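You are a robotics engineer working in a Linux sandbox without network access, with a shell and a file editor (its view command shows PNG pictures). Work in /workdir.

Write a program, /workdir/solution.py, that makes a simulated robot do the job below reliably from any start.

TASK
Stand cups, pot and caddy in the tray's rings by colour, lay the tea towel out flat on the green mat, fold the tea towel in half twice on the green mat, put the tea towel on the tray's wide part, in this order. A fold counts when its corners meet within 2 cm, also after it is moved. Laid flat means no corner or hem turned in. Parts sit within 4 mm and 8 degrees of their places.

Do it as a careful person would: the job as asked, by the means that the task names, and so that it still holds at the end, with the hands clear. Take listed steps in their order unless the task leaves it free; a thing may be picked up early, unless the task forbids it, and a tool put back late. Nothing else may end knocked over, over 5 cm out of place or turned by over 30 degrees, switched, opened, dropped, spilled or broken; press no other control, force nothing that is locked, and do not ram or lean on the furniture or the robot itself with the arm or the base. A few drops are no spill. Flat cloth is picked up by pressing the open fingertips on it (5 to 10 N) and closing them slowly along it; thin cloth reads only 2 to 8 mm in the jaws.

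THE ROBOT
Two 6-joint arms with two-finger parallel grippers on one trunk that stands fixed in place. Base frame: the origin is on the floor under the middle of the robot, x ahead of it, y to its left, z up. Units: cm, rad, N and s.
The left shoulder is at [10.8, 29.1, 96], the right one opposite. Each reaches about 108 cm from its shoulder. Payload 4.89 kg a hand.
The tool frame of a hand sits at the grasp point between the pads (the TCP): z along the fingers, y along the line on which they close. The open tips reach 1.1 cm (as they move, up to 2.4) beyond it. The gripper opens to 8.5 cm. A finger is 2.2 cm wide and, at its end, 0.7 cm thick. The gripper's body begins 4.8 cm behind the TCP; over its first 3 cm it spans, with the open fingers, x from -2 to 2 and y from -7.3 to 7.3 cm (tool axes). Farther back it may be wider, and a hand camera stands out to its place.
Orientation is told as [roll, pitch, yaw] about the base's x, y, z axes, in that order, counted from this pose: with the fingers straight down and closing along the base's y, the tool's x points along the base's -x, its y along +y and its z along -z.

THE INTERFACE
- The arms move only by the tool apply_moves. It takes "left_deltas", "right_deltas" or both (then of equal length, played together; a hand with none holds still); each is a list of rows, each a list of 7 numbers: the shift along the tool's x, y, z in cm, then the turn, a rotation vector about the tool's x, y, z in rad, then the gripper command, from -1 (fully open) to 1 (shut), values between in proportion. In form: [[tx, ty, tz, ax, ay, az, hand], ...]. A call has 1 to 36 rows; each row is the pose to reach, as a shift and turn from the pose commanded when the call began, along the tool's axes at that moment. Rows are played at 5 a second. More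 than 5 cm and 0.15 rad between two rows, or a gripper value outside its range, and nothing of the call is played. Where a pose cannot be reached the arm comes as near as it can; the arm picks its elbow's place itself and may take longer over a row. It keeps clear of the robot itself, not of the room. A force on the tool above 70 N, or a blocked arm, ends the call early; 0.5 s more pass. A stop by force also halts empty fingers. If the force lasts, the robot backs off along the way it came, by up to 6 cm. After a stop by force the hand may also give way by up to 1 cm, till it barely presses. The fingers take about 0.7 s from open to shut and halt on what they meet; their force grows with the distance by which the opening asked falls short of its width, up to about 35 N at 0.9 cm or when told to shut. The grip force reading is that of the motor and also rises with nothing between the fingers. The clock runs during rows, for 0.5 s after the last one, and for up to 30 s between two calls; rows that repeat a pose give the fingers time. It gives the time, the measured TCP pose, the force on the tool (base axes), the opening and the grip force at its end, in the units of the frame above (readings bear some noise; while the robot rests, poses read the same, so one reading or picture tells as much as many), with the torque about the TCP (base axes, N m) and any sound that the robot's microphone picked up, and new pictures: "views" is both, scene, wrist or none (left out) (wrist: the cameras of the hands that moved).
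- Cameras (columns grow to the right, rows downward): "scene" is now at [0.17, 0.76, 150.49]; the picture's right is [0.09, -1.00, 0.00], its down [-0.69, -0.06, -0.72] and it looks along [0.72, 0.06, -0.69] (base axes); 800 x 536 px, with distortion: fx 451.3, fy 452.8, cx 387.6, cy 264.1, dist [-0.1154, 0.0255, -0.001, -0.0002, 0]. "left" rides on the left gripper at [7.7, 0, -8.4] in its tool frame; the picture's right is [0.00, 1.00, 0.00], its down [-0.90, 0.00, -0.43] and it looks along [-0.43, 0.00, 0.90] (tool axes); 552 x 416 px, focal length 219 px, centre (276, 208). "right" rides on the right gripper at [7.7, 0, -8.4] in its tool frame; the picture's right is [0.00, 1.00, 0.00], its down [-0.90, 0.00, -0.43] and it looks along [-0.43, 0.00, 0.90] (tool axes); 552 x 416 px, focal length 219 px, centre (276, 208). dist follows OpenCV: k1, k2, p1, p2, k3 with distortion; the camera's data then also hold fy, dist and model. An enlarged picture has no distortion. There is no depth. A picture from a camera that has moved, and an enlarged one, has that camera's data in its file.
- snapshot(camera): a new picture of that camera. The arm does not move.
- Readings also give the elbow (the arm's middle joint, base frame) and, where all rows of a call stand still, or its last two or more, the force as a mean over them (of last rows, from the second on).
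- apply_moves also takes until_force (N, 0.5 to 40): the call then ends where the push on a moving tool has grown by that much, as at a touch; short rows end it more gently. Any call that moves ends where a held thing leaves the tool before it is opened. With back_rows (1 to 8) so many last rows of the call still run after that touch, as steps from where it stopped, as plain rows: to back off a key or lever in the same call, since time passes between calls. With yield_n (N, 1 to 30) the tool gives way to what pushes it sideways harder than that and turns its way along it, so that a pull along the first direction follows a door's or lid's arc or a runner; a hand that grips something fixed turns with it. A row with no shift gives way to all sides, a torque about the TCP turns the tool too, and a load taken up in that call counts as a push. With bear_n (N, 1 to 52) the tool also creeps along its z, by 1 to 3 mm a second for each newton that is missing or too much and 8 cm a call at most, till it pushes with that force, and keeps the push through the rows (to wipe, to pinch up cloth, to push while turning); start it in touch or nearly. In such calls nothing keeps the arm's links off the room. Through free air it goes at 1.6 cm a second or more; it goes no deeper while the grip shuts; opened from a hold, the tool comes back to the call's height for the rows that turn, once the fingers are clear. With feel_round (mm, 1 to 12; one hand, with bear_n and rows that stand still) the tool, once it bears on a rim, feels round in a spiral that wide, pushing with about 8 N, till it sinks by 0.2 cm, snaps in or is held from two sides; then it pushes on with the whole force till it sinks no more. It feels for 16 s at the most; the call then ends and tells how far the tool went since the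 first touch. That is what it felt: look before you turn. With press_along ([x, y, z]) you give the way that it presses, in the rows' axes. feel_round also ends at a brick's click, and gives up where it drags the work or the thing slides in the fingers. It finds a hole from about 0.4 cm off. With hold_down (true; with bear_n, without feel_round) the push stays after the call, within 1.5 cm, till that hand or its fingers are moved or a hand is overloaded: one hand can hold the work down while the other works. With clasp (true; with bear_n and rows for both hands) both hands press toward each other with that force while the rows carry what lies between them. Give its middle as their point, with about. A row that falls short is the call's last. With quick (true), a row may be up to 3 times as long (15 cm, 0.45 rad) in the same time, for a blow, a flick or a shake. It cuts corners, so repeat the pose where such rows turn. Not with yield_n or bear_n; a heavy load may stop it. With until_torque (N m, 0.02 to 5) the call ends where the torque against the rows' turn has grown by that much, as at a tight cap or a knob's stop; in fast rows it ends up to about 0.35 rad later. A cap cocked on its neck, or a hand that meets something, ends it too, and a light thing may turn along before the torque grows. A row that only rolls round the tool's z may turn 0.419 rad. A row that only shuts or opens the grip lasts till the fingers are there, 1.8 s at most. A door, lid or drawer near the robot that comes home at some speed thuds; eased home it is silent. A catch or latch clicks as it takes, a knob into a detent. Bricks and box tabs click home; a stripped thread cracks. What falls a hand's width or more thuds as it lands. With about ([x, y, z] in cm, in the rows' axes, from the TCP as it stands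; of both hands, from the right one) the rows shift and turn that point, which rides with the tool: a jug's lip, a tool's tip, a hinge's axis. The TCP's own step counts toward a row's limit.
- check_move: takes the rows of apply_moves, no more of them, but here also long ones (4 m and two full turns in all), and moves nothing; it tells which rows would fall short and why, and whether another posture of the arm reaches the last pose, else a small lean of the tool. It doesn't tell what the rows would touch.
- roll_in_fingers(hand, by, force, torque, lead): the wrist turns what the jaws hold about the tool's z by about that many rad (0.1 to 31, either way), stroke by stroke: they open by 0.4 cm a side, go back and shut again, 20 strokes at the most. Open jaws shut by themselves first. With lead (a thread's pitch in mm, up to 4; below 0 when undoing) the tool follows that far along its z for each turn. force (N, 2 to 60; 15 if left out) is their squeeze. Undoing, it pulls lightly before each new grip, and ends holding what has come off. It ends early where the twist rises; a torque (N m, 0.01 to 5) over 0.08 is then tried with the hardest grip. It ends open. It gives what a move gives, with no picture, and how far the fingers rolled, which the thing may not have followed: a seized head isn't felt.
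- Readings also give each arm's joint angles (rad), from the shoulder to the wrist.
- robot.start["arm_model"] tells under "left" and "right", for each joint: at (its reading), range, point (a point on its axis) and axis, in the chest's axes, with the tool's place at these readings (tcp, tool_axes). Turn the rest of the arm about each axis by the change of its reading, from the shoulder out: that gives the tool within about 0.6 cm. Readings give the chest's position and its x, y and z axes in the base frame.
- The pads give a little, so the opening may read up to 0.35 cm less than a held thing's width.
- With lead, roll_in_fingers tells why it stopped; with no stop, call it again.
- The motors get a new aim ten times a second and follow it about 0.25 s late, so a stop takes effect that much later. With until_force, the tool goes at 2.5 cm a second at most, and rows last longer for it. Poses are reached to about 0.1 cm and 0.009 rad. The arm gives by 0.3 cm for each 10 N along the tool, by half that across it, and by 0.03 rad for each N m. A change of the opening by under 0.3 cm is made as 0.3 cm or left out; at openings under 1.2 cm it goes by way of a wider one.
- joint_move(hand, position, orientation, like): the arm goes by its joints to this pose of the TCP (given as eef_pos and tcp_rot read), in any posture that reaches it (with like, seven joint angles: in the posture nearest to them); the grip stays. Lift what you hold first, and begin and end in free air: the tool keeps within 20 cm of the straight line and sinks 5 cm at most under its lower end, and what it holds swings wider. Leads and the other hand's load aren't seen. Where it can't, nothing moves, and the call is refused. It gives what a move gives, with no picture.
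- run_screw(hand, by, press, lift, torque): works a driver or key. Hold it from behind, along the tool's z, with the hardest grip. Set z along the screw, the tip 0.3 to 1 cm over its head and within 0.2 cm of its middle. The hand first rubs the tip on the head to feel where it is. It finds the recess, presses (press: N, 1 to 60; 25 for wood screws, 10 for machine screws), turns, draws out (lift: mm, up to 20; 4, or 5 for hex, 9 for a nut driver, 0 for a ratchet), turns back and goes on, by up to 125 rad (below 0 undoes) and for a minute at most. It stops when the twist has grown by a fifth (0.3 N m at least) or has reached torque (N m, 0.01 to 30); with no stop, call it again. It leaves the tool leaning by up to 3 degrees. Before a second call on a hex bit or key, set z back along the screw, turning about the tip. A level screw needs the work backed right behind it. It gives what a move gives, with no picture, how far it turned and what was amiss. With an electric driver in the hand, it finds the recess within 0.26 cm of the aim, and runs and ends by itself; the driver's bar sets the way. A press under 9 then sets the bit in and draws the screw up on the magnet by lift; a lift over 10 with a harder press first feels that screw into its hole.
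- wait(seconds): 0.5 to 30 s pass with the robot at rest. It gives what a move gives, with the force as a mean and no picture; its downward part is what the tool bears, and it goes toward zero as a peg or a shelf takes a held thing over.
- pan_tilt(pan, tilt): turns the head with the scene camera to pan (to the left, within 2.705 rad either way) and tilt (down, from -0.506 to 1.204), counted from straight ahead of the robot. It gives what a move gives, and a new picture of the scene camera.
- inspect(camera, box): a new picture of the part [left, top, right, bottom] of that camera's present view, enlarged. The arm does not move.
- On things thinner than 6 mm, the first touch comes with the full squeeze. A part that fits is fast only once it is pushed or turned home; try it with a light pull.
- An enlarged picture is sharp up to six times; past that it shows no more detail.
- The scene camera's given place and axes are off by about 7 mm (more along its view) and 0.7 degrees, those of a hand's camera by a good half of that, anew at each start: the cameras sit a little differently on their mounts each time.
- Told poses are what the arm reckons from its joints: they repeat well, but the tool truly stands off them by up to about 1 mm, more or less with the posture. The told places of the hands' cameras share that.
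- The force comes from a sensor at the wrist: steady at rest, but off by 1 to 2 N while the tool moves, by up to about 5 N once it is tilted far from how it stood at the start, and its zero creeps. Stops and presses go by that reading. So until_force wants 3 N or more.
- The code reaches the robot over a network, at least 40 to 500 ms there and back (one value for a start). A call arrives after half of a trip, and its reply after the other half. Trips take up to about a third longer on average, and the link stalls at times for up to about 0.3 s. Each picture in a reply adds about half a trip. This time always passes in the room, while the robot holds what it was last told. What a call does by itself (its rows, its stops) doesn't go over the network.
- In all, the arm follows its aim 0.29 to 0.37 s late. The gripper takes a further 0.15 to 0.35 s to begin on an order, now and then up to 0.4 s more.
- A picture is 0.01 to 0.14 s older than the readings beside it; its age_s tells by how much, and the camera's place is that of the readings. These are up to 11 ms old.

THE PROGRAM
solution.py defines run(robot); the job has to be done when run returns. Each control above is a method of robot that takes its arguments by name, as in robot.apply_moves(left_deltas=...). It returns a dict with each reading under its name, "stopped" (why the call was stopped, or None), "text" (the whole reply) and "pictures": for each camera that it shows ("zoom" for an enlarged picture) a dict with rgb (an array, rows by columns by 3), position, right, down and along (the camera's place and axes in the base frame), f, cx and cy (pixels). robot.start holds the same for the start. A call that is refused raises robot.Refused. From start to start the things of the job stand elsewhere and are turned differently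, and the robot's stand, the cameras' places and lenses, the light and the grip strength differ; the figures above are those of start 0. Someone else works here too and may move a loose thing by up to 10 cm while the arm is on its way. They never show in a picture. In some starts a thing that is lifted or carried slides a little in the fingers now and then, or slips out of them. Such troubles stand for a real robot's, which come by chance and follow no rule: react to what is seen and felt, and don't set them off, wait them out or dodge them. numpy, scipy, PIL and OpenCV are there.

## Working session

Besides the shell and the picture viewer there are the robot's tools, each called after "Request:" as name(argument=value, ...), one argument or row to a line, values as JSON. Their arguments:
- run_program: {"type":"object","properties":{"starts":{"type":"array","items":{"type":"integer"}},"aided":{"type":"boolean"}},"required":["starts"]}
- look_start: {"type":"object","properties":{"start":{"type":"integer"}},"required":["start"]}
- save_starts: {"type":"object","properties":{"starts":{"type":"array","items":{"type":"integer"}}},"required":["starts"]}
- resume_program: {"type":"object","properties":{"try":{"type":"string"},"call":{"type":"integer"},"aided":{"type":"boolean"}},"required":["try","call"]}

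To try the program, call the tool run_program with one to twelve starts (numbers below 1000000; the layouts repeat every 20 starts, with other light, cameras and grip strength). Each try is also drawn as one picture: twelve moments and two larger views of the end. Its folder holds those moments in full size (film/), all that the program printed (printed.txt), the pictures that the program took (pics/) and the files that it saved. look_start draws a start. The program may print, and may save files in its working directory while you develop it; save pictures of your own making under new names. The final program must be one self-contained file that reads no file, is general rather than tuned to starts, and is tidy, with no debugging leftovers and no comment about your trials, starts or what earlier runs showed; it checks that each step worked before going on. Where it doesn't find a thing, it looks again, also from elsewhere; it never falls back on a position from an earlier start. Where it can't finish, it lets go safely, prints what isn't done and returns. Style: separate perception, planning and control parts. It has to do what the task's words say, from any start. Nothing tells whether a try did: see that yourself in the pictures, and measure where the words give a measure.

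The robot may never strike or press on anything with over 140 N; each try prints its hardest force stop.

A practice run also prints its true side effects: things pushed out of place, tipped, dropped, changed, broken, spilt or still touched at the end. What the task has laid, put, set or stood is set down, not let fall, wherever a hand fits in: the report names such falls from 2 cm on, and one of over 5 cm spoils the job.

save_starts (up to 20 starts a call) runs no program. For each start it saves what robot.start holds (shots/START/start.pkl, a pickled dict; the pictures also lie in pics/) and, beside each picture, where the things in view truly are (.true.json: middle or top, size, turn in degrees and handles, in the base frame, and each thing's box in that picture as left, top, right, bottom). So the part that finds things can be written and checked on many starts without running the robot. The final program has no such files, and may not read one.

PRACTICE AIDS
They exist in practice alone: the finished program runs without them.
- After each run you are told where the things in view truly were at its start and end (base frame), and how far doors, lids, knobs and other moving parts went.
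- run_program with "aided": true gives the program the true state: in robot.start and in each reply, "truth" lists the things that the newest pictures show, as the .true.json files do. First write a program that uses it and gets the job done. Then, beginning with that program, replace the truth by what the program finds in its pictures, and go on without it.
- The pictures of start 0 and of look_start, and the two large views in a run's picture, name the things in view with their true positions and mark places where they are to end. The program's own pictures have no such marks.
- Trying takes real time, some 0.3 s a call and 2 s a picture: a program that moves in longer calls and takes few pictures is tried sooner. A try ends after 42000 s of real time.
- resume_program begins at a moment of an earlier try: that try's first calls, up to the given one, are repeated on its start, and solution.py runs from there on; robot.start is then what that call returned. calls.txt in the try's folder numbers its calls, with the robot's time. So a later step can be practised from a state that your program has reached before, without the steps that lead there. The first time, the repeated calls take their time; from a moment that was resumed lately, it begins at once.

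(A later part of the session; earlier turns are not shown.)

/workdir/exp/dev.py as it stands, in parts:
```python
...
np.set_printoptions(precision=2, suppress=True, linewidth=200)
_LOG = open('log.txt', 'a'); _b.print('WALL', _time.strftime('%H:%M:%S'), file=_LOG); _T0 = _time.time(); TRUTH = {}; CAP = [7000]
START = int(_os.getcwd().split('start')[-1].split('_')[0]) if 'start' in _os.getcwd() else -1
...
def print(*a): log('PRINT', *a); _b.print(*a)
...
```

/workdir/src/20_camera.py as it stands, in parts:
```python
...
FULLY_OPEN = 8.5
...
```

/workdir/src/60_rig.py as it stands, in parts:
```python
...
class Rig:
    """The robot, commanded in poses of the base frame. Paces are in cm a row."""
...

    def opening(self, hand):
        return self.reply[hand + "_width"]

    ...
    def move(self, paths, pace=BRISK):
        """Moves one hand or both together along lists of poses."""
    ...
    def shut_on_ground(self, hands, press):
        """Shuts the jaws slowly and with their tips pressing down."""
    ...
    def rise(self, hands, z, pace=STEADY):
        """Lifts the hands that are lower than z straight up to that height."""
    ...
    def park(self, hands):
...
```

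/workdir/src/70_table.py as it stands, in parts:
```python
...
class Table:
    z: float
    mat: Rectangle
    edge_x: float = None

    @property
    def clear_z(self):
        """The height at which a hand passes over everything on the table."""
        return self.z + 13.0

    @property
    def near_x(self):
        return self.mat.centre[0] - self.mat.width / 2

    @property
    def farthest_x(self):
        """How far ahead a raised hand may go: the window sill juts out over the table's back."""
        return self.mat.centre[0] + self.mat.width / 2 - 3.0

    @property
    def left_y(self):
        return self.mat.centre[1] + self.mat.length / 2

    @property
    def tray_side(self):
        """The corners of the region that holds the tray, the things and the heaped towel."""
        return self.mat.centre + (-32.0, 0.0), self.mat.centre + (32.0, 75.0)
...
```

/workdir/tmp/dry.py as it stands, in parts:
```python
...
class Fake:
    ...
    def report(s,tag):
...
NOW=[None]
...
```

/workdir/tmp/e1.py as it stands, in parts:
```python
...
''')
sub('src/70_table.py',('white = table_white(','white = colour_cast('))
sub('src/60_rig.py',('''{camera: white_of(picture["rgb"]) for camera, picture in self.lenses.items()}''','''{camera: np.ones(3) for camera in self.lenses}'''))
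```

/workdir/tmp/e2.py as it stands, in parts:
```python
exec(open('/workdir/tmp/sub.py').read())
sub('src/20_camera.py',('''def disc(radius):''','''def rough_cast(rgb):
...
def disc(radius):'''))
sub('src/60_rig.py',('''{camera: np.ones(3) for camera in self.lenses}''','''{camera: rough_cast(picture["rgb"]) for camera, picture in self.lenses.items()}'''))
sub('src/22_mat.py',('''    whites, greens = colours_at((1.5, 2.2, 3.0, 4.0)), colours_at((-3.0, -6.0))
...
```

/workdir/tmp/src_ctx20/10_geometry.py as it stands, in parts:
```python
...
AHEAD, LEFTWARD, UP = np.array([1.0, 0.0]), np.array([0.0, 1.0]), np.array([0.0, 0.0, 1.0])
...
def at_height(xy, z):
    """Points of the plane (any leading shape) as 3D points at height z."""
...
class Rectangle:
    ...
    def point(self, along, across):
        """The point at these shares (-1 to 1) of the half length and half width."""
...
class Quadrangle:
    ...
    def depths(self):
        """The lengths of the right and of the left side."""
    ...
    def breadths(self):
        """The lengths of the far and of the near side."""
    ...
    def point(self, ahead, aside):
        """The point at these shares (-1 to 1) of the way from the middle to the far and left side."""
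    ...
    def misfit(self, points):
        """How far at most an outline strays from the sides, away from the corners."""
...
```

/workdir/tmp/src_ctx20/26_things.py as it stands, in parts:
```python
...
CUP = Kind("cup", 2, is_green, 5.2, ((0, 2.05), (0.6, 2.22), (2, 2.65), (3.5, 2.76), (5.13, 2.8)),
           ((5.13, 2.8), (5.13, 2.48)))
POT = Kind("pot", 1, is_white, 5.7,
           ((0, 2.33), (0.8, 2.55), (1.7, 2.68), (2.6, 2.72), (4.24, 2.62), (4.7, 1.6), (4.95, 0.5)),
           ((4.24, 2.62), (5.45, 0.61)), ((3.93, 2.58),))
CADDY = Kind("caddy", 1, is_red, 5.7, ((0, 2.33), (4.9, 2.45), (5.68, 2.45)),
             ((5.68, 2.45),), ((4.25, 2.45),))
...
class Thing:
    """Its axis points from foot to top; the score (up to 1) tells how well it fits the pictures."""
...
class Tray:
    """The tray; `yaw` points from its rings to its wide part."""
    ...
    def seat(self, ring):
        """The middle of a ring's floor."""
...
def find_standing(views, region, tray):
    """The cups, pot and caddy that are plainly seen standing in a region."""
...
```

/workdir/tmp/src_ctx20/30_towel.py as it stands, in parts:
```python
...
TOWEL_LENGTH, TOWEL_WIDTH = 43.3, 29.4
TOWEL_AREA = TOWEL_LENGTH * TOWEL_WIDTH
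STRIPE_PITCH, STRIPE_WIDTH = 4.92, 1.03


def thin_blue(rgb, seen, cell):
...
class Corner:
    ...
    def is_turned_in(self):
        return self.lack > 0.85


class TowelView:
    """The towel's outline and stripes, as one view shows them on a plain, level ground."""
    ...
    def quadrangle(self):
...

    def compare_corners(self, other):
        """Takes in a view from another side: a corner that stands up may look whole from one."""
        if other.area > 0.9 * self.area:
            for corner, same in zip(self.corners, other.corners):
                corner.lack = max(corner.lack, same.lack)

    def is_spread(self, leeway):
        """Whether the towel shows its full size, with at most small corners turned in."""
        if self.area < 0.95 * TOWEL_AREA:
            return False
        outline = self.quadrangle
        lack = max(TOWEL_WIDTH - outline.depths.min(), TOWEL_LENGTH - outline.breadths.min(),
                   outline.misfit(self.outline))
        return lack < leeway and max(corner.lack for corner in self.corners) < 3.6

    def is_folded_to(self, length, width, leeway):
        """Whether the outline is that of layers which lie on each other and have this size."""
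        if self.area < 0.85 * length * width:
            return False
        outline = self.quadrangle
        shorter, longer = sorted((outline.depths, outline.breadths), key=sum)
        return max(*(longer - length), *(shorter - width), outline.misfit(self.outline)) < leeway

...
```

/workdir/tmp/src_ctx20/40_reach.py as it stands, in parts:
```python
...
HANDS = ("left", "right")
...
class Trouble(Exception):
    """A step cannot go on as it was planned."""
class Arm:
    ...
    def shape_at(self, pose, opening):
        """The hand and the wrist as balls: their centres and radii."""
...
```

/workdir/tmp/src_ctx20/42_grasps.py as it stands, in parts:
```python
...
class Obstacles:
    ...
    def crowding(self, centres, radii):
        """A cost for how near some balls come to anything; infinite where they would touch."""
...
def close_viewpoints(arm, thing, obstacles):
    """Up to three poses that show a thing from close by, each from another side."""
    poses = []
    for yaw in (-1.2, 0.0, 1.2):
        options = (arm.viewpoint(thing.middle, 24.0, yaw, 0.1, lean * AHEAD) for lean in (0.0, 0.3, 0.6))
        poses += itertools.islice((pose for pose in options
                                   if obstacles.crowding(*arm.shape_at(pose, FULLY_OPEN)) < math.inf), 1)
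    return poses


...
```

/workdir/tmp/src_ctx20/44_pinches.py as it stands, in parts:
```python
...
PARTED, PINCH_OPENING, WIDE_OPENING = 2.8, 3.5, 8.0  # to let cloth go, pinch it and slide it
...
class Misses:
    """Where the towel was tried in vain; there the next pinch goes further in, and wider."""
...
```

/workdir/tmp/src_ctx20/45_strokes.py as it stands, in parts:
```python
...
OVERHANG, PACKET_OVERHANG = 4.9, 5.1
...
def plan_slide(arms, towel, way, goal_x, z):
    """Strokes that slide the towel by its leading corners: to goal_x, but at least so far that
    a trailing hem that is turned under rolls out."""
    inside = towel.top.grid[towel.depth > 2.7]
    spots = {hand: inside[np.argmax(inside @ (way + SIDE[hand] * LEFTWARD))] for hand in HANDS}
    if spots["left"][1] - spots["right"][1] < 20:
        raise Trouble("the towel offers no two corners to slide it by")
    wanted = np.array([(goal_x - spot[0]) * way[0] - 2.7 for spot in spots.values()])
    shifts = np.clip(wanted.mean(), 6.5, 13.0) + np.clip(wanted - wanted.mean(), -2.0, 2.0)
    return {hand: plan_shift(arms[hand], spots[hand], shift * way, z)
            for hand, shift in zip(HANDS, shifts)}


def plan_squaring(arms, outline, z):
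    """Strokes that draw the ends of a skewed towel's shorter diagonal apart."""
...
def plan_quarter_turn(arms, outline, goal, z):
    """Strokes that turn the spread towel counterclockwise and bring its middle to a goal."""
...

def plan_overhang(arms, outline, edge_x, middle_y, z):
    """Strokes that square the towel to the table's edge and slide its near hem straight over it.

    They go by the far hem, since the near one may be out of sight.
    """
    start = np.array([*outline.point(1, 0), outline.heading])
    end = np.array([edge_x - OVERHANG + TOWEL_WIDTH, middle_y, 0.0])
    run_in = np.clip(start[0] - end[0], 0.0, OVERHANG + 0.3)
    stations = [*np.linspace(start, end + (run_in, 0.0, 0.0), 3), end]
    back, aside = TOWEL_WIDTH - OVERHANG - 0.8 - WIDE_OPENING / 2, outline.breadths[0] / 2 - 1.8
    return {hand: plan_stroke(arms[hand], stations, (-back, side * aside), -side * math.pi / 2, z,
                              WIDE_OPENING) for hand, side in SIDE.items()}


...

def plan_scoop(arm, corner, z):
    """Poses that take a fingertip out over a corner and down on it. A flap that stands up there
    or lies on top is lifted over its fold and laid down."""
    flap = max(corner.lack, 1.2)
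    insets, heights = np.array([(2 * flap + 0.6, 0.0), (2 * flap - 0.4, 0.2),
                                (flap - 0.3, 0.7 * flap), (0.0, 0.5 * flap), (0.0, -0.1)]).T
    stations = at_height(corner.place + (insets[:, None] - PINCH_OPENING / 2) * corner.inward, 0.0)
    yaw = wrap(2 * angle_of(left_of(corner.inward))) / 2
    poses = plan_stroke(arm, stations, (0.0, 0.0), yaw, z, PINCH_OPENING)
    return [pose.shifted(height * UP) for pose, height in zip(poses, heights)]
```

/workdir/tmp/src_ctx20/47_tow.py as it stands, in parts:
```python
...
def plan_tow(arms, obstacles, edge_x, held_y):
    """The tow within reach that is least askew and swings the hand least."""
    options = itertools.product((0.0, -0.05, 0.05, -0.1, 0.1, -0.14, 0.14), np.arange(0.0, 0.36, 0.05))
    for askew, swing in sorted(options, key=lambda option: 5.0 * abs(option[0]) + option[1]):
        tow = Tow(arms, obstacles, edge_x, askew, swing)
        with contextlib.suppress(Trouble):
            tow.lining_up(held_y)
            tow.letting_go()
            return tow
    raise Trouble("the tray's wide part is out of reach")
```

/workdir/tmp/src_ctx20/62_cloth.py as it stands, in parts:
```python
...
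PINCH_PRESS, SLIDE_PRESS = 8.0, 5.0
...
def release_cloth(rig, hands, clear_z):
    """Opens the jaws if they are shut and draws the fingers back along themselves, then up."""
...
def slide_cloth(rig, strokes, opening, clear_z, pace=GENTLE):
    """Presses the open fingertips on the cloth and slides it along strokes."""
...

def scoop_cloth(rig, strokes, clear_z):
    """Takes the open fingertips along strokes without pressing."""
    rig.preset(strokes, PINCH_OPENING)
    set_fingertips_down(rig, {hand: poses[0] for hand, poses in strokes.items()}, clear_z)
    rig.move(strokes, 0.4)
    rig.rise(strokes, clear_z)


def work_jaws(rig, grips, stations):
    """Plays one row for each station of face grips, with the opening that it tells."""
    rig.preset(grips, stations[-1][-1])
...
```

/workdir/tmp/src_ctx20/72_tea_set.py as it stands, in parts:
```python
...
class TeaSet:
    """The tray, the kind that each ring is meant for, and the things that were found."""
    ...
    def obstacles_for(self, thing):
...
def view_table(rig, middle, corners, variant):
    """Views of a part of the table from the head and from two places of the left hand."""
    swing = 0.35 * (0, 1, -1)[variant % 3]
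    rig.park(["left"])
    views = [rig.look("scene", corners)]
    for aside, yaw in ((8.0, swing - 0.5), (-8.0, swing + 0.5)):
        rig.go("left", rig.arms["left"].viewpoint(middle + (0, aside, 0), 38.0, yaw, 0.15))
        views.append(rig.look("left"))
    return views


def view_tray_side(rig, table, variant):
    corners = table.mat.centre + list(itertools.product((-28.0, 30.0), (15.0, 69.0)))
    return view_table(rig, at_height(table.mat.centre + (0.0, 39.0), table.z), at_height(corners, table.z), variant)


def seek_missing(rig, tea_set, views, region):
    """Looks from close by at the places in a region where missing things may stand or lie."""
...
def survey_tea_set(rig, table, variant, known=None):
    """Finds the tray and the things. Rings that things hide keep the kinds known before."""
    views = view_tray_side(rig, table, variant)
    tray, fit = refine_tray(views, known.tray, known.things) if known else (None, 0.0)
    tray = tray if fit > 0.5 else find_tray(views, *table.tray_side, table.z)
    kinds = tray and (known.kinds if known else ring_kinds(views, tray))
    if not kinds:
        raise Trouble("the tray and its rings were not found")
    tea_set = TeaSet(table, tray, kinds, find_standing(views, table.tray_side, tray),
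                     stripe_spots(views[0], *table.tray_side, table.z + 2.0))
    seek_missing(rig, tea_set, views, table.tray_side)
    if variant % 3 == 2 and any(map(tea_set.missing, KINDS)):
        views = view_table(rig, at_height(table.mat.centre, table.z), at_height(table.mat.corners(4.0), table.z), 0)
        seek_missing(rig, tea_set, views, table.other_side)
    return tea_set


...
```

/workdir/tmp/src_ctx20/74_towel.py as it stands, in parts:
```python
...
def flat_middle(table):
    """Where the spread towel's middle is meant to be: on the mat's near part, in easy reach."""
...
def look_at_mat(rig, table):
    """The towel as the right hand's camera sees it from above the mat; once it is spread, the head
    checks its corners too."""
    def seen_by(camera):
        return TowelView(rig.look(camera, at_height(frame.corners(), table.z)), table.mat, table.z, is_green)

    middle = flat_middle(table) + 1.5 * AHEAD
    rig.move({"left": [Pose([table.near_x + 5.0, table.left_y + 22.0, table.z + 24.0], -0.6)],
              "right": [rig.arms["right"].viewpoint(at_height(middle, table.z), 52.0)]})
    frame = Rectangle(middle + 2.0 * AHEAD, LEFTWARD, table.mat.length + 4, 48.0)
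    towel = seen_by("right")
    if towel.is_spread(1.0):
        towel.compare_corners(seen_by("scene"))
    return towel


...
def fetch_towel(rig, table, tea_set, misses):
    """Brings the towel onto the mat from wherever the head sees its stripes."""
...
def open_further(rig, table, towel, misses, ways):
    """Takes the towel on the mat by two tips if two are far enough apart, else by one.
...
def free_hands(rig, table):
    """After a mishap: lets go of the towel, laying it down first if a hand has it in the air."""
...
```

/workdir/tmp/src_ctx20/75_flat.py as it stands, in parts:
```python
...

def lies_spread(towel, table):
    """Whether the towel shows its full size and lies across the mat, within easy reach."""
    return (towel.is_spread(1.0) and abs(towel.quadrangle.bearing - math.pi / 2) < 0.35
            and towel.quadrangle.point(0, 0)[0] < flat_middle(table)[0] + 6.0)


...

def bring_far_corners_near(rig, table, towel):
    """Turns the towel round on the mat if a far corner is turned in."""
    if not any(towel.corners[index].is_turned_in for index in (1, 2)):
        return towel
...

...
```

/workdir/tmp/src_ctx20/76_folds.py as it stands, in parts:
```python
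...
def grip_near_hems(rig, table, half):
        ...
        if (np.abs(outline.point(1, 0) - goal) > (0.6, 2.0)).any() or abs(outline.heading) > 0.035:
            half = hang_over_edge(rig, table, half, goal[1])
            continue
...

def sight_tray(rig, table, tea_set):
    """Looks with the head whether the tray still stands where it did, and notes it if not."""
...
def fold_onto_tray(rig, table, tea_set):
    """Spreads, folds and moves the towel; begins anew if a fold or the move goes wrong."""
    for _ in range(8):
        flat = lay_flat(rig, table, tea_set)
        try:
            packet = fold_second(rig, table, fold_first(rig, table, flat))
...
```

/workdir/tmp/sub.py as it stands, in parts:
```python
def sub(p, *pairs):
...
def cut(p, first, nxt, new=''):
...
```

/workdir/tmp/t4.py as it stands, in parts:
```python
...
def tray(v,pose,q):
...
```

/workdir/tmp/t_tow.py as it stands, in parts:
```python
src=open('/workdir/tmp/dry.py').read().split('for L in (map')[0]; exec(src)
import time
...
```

```bash
cd /workdir; cat > tmp/e3.py <<'E'
exec(open('/workdir/tmp/sub.py').read())
sub('src/70_table.py',('''    @property
    def other_side(self):''','''    @property
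    def things_side(self):
        """The part of that region which is the table's own top."""
        return self.mat.centre + (-31.0, 0.0), self.mat.centre + (31.0, 68.0)

    @property
    def other_side(self):'''))
sub('src/72_tea_set.py',
('''middle + (0, aside, 0), 38.0,''','''middle + (0, aside, 0), 40.0,'''),
('''    return view_table(rig, at_height(table.mat.centre + (0.0, 39.0), table.z), at_height(corners, table.z), variant)
''','''    middle = table.mat.centre + ((-6.0, 38.0), (0.0, 42.0), (-11.0, 34.0))[variant % 3]
    return view_table(rig, at_height(middle, table.z), at_height(corners, table.z), variant)
'''),
('find_standing(views, table.tray_side, tray)','find_standing(views, table.things_side, tray)'),
('seek_missing(rig, tea_set, views, table.tray_side)','seek_missing(rig, tea_set, views, table.things_side)'))
sub('src/42_grasps.py',('''        poses += itertools.islice((pose for pose in options
                                   if obstacles.crowding(*arm.shape_at(pose, FULLY_OPEN)) < math.inf), 1)
''','''        with contextlib.suppress(Trouble):
            poses += itertools.islice((pose for pose in options if obstacles.crowding(
                *arm.shape_at(pose, FULLY_OPEN)) < math.inf), 1)
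'''))
cut('src/30_towel.py','    def is_spread','    def is_folded_to','''    @property
    def hem_lack(self):
        """How much of its width is missing, as when a long hem is turned in."""
        return TOWEL_WIDTH - self.quadrangle.depths.min()

    def is_spread(self, hem_leeway=1.0):
        """Whether the towel shows its full size, with at most small corners turned in."""
        if self.area < (0.985 - 0.035 * hem_leeway) * TOWEL_AREA:
            return False
        outline = self.quadrangle
        lack = max(TOWEL_LENGTH - outline.breadths.min(), outline.misfit(self.outline))
        return lack < 1.0 and self.hem_lack < hem_leeway and self.corner_lack < 3.6

''')
sub('src/30_towel.py',('''    def compare_corners(''','''    @property
    def corner_lack(self):
        return max(corner.lack for corner in self.corners)

    def compare_corners('''),
('''STRIPE_PITCH, STRIPE_WIDTH = 4.92, 1.03
''','''STRIPE_PITCH, STRIPE_WIDTH = 4.92, 1.03
CORNER_LEEWAY = 0.85
'''),('self.lack > 0.85','self.lack > CORNER_LEEWAY'))
sub('src/74_towel.py',('towel.is_spread(1.0)','towel.is_spread()'))
sub('src/45_strokes.py',('np.clip(wanted.mean(), 6.5, 13.0)','np.clip(wanted.mean(), 6.5, 15.0)'),
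('def plan_overhang(arms, outline, edge_x, middle_y, z):','def plan_overhang(arms, outline, edge_x, overhang, middle_y, z):'),
('end = np.array([edge_x - OVERHANG + TOWEL_WIDTH, middle_y, 0.0])','end = np.array([edge_x - overhang + TOWEL_WIDTH, middle_y, 0.0])'),
('0.0, OVERHANG + 0.3)','0.0, overhang + 0.3)'),
('TOWEL_WIDTH - OVERHANG - 0.8','TOWEL_WIDTH - overhang - 0.8'),
('''def plan_scoop(arm, corner, z):
    """Poses that take a fingertip out over a corner and down on it. A flap that stands up there
    or lies on top is lifted over its fold and laid down."""
''','''def plan_scoop(arm, corner, z, astride=False):
    """Poses that take a fingertip out over a corner and down on it. A flap that stands up there
    or lies on top is lifted over its fold and laid down.

    The inner finger does this; or else the outer one, so that the jaws end astride the fold.
    """
'''),
('''    stations = at_height(corner.place + (insets[:, None] - PINCH_OPENING / 2) * corner.inward, 0.0)
''','''    insets = insets + (PINCH_OPENING / 2 + 0.7 if astride else -PINCH_OPENING / 2)
    stations = at_height(corner.place + insets[:, None] * corner.inward, 0.0)
'''))
sub('src/62_cloth.py',('''def scoop_cloth(rig, strokes, clear_z):
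    """Takes the open fingertips along strokes without pressing."""
''','''def scoop_cloth(rig, strokes, clear_z, crimp=False):
    """Takes the open fingertips along strokes without pressing; to crimp, pinches at their end."""
'''),('''    rig.move(strokes, 0.4)
    rig.rise(strokes, clear_z)
''','''    rig.move(strokes, 0.4)
    if crimp:
        rig.shut_on_ground(strokes, PINCH_PRESS)
        release_cloth(rig, strokes, clear_z)
    rig.rise(strokes, clear_z)
'''))
sub('src/60_rig.py',('''    def opening(self, hand):''','''    @property
    def time(self):
        return self.reply["time"]

    def opening(self, hand):'''))
s=open('src/75_flat.py').read()
head=s[:s.index('def lies_spread')]
open('src/75_flat.py','w').write(head+'''def lies_spread(towel, table, hem_leeway=1.0):
    """Whether the towel shows its full size and lies across the mat, within easy reach."""
    return (towel.is_spread(hem_leeway) and abs(towel.quadrangle.bearing - math.pi / 2) < 0.35
            and towel.quadrangle.point(0, 0)[0] < flat_middle(table)[0] + 6.0)


def lies_flat(towel, table, corner_leeway=CORNER_LEEWAY):
    return lies_spread(towel, table) and towel.corner_lack <= corner_leeway


def slide_into_place(rig, table, towel, way):
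    goal = flat_middle(table) + TOWEL_WIDTH / 2 * way
    slide_cloth(rig, plan_slide(rig.arms, towel, way, goal[0], table.z), PINCH_OPENING, table.clear_z)
    return look_at_mat(rig, table)


def roll_out_hems(rig, table, towel, first_way):
    """Slides a nearly open towel to and fro until no long hem is turned under."""
    for way, least_share in ((first_way, 0.7), (-first_way, 0.87), (first_way, 0.87)):
        if lies_spread(towel, table) or towel.area < least_share * TOWEL_AREA:
            break
        towel = slide_into_place(rig, table, towel, way)
    return towel


def hang_over_edge(rig, table, towel, overhang, middle_y):
    strokes = plan_overhang(rig.arms, towel.quadrangle, table.edge_x, overhang, middle_y, table.z + 0.15)
    slide_cloth(rig, strokes, WIDE_OPENING, table.clear_z)
    return look_at_mat(rig, table)


def smooth_corners(rig, table, towel):
    """Lays down corners that stand up, which hardly shows from above, or that lie on top."""
    if not towel.is_spread():
        return towel
    for pair in ((3, 0), (2, 1)):
        corners = {hand: towel.corners[index] for hand, index in zip(HANDS, pair)}
        scoop_cloth(rig, {hand: plan_scoop(rig.arms[hand], corner,
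                                           table.z + (0.1 if corner.is_turned_in else 0.4))
                          for hand, corner in corners.items()}, table.clear_z)
    return look_at_mat(rig, table)


def crimp_corners(rig, table, towel):
    """Pinches corners that keep springing up along their fold, which bends them the other way."""
    if not towel.is_spread():
        return towel
    for hand, corner in zip(("right", "right", "left", "left"), towel.corners):
        if corner.is_turned_in:
            stroke = plan_scoop(rig.arms[hand], corner, table.z + 0.1, astride=True)
            scoop_cloth(rig, {hand: stroke}, table.clear_z, crimp=True)
    return look_at_mat(rig, table)


def strip_near_hem(rig, table, towel):
    """Lets the near hem hang over the table's edge and draws it back over it, which turns it and
    its corners out."""
    if towel.is_spread() and not any(towel.corners[index].is_turned_in for index in (0, 3)):
        return towel
    overhang = np.clip(2 * towel.hem_lack + 1.7, OVERHANG, 8.5)
    towel = hang_over_edge(rig, table, towel, overhang, table.mat.centre[1])
    return slide_into_place(rig, table, towel, AHEAD)


def bring_far_hem_near(rig, table, towel):
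    """Turns the towel round on the mat if its far hem or a far corner is turned in."""
    if towel.is_spread() and not any(towel.corners[index].is_turned_in for index in (1, 2)):
        return towel
    for goal in (flat_middle(table) + 4.5 * AHEAD, flat_middle(table)):
        if towel.is_open:
            strokes = plan_quarter_turn(rig.arms, towel.quadrangle, goal, table.z)
            slide_cloth(rig, strokes, PINCH_OPENING, table.clear_z)
            towel = look_at_mat(rig, table)
    return roll_out_hems(rig, table, towel, -AHEAD)


def square_up(rig, table, towel):
    for _ in range(4):
        if lies_spread(towel, table) and towel.quadrangle.skew > 0.6:
            strokes = plan_squaring(rig.arms, towel.quadrangle, table.z)
            slide_cloth(rig, strokes, PINCH_OPENING, table.clear_z, 0.25)
            towel = look_at_mat(rig, table)
    return towel


def make_neat(rig, table, towel, corner_leeway):
    """Turns a nearly spread towel's hems and corners out, squares it and smooths it."""
    for cure in (strip_near_hem, smooth_corners, bring_far_hem_near, strip_near_hem, smooth_corners,
                 crimp_corners, strip_near_hem, smooth_corners):
        if lies_spread(towel, table, 4.0) and not lies_flat(towel, table):
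            towel = cure(rig, table, towel)
    for step in (square_up, smooth_corners):
        if lies_flat(towel, table, corner_leeway):
            towel = step(rig, table, towel)
    return towel


def lay_flat(rig, table, tea_set, deadline):
    """Works on the towel until a fresh look shows it flat and square; returns its outline.

    When time runs short, a corner that no cure keeps from curling up a little is put up with.
    """
    misses, ways, just_laid, setbacks = Misses(), [None], True, 0
    while rig.time < deadline and setbacks < 20:
        corner_leeway = CORNER_LEEWAY if rig.time < deadline - 600 else 2 * CORNER_LEEWAY
        try:
            towel = look_at_mat(rig, table)
            if just_laid:
                just_laid = False
                if ways[-1] is not None:
                    towel = roll_out_hems(rig, table, towel, -ways[-1])
                towel = make_neat(rig, table, towel, corner_leeway)
            if lies_flat(towel, table, corner_leeway):
                if not lies_flat(towel, table):
                    print("A corner of the towel keeps curling up.")
                return towel.quadrangle
            if towel.area < 120:
                fetch_towel(rig, table, tea_set, misses)
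                ways = [None]
            else:
                ways.append(open_further(rig, table, towel, misses, ways))
            misses, just_laid = Misses(), True
        except Trouble as trouble:
            print(f"Looking again: {trouble}.")
            free_hands(rig, table)
            setbacks += 1
    raise Trouble("the towel could not be laid flat")
''')
sub('src/76_folds.py',('hang_over_edge(rig, table, half, goal[1])','hang_over_edge(rig, table, half, OVERHANG, goal[1])'),
('''    for _ in range(8):
        flat = lay_flat(rig, table, tea_set)
''','''    deadline = rig.time + TOWEL_TIME
    while rig.time < deadline:
        flat = lay_flat(rig, table, tea_set, deadline)
'''),
('''def sight_tray(''','''TOWEL_TIME = 1500.0


def sight_tray('''))
E
python3 tmp/e3.py; sed -i 's/bring_far_corners_near/bring_far_hem_near crimp_corners strip_near_hem square_up/; s/CAP = \[7000\]/CAP = [4300]/' exp/dev.py; grep -n "^def \|^class " src/10_geometry.py | head -40; cat tmp/dry.py | head -70; cat build.sh
```

```text
11:def unit(vector):
16:def distance(a, b):
20:def heading(angle):
24:def angle_of(vector):
28:def left_of(vector):
32:def rotated(vector, angle):
36:def wrap(angle):
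40:def turn_between(first, second):
44:def at_height(xy, z):
50:def turn(rotation_vector):
55:class Pose:
105:class Rectangle:
137:class Quadrangle:
exec(open('/workdir/tmp/load.py').read())
Pose.from_readings=classmethod(lambda c,p,r,y: c.from_axes(p,Rotation.from_euler('xyz',r).as_matrix()@TOOL_DOWN,y))
def sill_room(P,rad):
    mx,my=table.mat.centre
    d=np.stack([np.maximum(mx+24.7-P[:,0],0),np.maximum(P[:,1]-my-60.5,0),np.maximum(np.abs(P[:,2]-97)-2.2,0)],1)
    return min((np.linalg.norm(d,axis=1)-rad).min(),(mx+30-P[:,0]-rad).min())
class Ref(Exception): pass
class Fake:
    Refused=Ref
    def __init__(s,start):
        s.start=start; s.r=dict(start); s.t=0; s.n=0; s.arms={h:Arm(start,h) for h in HANDS}
        s.p={h:Pose.from_readings(start[h+'_eef_pos'],start[h+'_tcp_rot'],0) for h in HANDS}; s.maxlean=0; s.gap=99; s.unreach=0; s.low=99; s.room=99; s.sill=99
    def apply_moves(s,**kw):
        s.n+=1; tr={}
        for h in HANDS:
            rows=kw.get(h+'_deltas')
            if rows is None: continue
            assert 1<=len(rows)<=36, len(rows)
            b=s.p[h]; last=b; tr[h]=[]
            if kw.get('until_force')==3.0: rows=rows[:max(1,len(rows)//3)]
            for r in rows:
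                pos=b.position+b.axes@r[:3]; ax=b.axes@turn(r[3:6]); assert -1<=r[6]<=1
                assert distance(pos,last.position)<5.0, ('step',distance(pos,last.position))
                assert Rotation.from_matrix(last.axes.T@ax).magnitude()<0.15, 'turn'
                last=Pose.from_readings(pos,Rotation.from_matrix(ax@TOOL_DOWN).as_euler('xyz'),last.yaw); tr[h].append(last)
                s.maxlean=max(s.maxlean,np.linalg.norm(last.lean)); s.unreach+=not s.arms[h].reaches(last,0.5)
                if not s.arms[h].reaches(last,0.5) and len(sys.argv)>1: print('unreach',h,last.position,last.yaw,last.lean,[f.name for f in traceback.extract_stack()[1:-3]])
                c,rad=hand_shape((1-r[6])/2*8.5); P=last.place_of(c); s.low=min(s.low,np.maximum(np.maximum(P[:,2]-72,69.9-P[:,2])-rad,table.edge_x-P[:,0]-rad).min()); s.room=min(s.room,OB.room_to_posts(OB.posts,P,rad)); s.sill=min(s.sill,sill_room(P,rad))
            s.p[h]=last; n=len(rows)
            s.r[h+'_eef_pos']=list(last.position); s.r[h+'_tcp_rot']=list(Rotation.from_matrix(last.axes@TOOL_DOWN).as_euler('xyz'))
            s.r[h+'_width']=max(0.45,(1-rows[-1][6])/2*8.5); s.r[h+'_joint angles']=[0]*6+[last.yaw/s.arms[h].turns_yaw[6]]
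        c,rad=hand_shape(3.0)
        for i in range(n):
            a,b=[(tr[h][i] if h in tr else s.p[h]).place_of(c) for h in HANDS]
            s.gap=min(s.gap,(np.linalg.norm(a[:,None]-b,axis=2)-rad[:,None]-rad).min())
        s.t+=n*0.2+0.8; s.r['stopped']='force' if kw.get('until_force')==3.0 else None; return dict(s.r)
    def report(s,tag):
        o=f"{tag}: t{s.t:.0f} lean{s.maxlean:.2f} gap{s.gap:.0f} low{s.low:.1f} room{s.room:.1f} sill{s.sill:.1f}"+(f" UNREACH{s.unreach}" if s.unreach else ''); s.t=0;s.maxlean=0;s.gap=99;s.unreach=0;s.low=99;s.room=99; s.sill=99; return o
class FV:
    rgb=None; flip=False
    def __init__(s,rect,ground=(60,130,70)): s.rect=rect; s.g=np.float32(ground)
    def sample(s,im,pts):
        m=s.rect.margin(pts); v=((pts[...,:2]-s.rect.centre)@(s.rect.along if s.flip else left_of(s.rect.along))+14.7)%STRIPE_PITCH<STRIPE_WIDTH
        c=np.where(v[...,None],np.float32([50,80,170]),np.float32([220,220,220])); a=np.clip(m/0.2+.5,0,1)[...,None]
        return np.float32(a*c+(1-a)*s.g), np.ones(m.shape,bool)
NOW=[None]
_lam=look_at_mat
Rig.look=lambda self,cam,fr=None: FV(NOW[0])
sight_tray=lambda *a: None
import traceback
for L in (map(int,sys.argv[1:]) if len(sys.argv)>1 else range(20)):
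    st=pickle.load(open(f'/workdir/shots/{L}/start.pkl','rb')); T={t['name']:t for f in glob.glob(f'/workdir/shots/{L}/pics/*scene*.true.json') for t in json.load(open(f))['things']}
    mat=[t for n,t in T.items() if 'mat' in n][0]; tr=T['tea tray']
    table=Table(72.0,Rectangle(np.array(mat['top'][:2]),LEFTWARD,54,52),mat['top'][0]-29); tray=Tray(np.array(tr['centre'][:2]),math.radians(tr['yaw']),72.0)
    ts=TeaSet(tray,[CUP,CUP,POT,CADDY],[],np.zeros((0,2))); ts.things=[Thing(k,tray.seat(i)) for i,k in enumerate(ts.kinds)]
    OB=ts.obstacles_for(None); f=Fake(st); rig=Rig(f); out=[]
    try:
        rig.park(HANDS); f.report('')
        tw=T['tea towel']; spot=np.array(tw['own_corners'])[:,:2]; spot=spot[np.argmax(spot[:,1])]
        p,_=plan_pinch(rig.arms['left'],spot,-LEFTWARD,72,3.5,TRAIL['left']); take_cloth(rig,{'left':p},table.clear_z); draw_out(rig,table,'left',p); out.append(f.report('fetch'))
        NOW[0]=Rectangle(np.array([table.near_x+15,table.mat.centre[1]]),unit([.35,1]),48,12)
        w=open_further(rig,table,look_at_mat(rig,table),Misses(),[]); out.append(f.report(f'spread{w}'))
        NOW[0]=Rectangle(flat_middle(table),LEFTWARD,43.5,29); tv=look_at_mat(rig,table); ts_=[t for t in tv.tips() if t.place[0]>flat_middle(table)[0]]; tv.tips=lambda: ts_
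        w=open_further(rig,table,tv,Misses(),[]); out.append(f.report(f'spread{w}'))
        out=[]; cy=table.mat.centre[1]; FV.flip=False
        def lk(x,y,al,a,b): NOW[0]=Rectangle(np.array([x,y]),al,a,b); r=look_at_mat(rig,table); return r
        tv=lk(table.near_x+14.5,cy,LEFTWARD,43.5,25); slide_into_place(rig,table,tv,AHEAD); f.report('slide')
        tv=lk(table.near_x+23.5,cy,LEFTWARD,43.3,29.4); assert lies_spread(tv,table) and has_corners_out(tv); flat=tv.quadrangle; f.report('')
        smooth_corners(rig,table,tv); f.report('sm')
        hang_over_edge(rig,table,tv,cy); f.report('strip')
#!/bin/bash
# ./build.sh -> final solution.py ; ./build.sh dev [extra.py] -> with logging wrapper
cd /workdir
cat src/*.py > solution.py
if [ "$1" = dev ]; then
  sed '/^#EXTRA#/,$d' exp/dev.py >> solution.py
  shift; for f in "$@"; do cat "$f" >> solution.py; done
  sed '1,/^#EXTRA#/d' exp/dev.py >> solution.py
fi
python3 -m py_compile solution.py && wc -l solution.py; rm -rf __pycache__
```

```bash
cd /workdir; cat > tmp/t106.py <<'E'
exec(open('/workdir/tmp/dry.py').read().split("for L in (map")[0])
sys.argv=sys.argv[:1]
TowelView.compare_corners=lambda *a:None
for L in (0,1,9,15):
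    st=pickle.load(open(f'/workdir/shots/{L}/start.pkl','rb')); T={t['name']:t for f in glob.glob(f'/workdir/shots/{L}/pics/*scene*.true.json') for t in json.load(open(f))['things']}
    mat=[t for n,t in T.items() if 'mat' in n][0]; tr=T['tea tray']
    table=Table(72.0,Rectangle(np.array(mat['top'][:2]),LEFTWARD,54,52),mat['top'][0]-29); tray=Tray(np.array(tr['centre'][:2]),math.radians(tr['yaw']),72.0)
    ts=TeaSet(table,tray,[CUP,CUP,POT,CADDY],[],np.zeros((0,2))); ts.things=[Thing(k,tray.seat(i),UP) for i,k in enumerate(ts.kinds)]
    OB=ts.obstacles_for(None); f=Fake(st); rig=Rig(f); rig.park(HANDS); f.report(''); cy=table.mat.centre[1]
    def lk(x,y,al,a,b): NOW[0]=Rectangle(np.array([x,y]),al,a,b); return look_at_mat(rig,table)
    tv=lk(table.near_x+20,cy,LEFTWARD,43.5,29.4); print(lies_flat(tv,table),[c.place for c in tv.corners])
    for c in tv.corners: c.lack=1.6
    crimp_corners(rig,table,tv); print(f.report('crimp'))
    tv=lk(table.near_x+20,cy,LEFTWARD,43.5,26.1); print(lies_spread(tv,table),lies_spread(tv,table,4.0),tv.hem_lack)
    NOW[0]=Rectangle(np.array([table.near_x+9.2,cy]),LEFTWARD,43.5,17.6)
    strip_near_hem(rig,table,tv); print(f.report('strip'))
    tv=lk(table.near_x+20,cy,LEFTWARD,43.5,26.1); make_neat(rig,table,tv,0.85); print(f.report('neat'))
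E
python3 tmp/t106.py; ./build.sh dev exp/w2.py
```

```text
True [array([ 68.3 , -36.94]), array([ 97.65, -36.95]), array([97.65,  6.55]), array([68.3 ,  6.55])]
crimp: t86 lean0.30 gap39 low-0.1 room21.4 sill11.3
False True 3.301689216079886
strip: t33 lean0.20 gap26 low0.4 room22.1 sill14.5
neat: t171 lean0.50 gap7 low0.4 room22.1 sill11.6
True [array([ 58.3 , -36.94]), array([ 87.65, -36.95]), array([87.65,  6.55]), array([58.3 ,  6.55])]
crimp: t85 lean0.00 gap39 low-0.1 room10.6 sill11.3
False True 3.301689216079879
strip: t33 lean0.00 gap26 low0.4 room10.7 sill14.5
neat: t171 lean0.05 gap8 low0.4 room10.3 sill7.8
True [array([ 63.3 , -31.94]), array([ 92.65, -31.95]), array([92.65, 11.55]), array([63.3 , 11.55])]
crimp: t85 lean0.05 gap39 low-0.1 room11.0 sill11.3
False True 3.301689216079872
strip: t33 lean0.00 gap26 low0.4 room11.0 sill14.5
neat: t171 lean0.19 gap7 low0.4 room10.4 sill7.8
True [array([ 63.3 , -46.94]), array([ 92.65, -46.95]), array([92.65, -3.45]), array([63.3 , -3.45])]
crimp: t86 lean0.25 gap34 low-0.1 room9.5 sill11.3
False True 3.3016892160798577
strip: t33 lean0.20 gap26 low0.4 room10.2 sill14.5
neat: t171 lean0.50 gap8 low0.4 room10.2 sill7.8
3193 solution.py
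```

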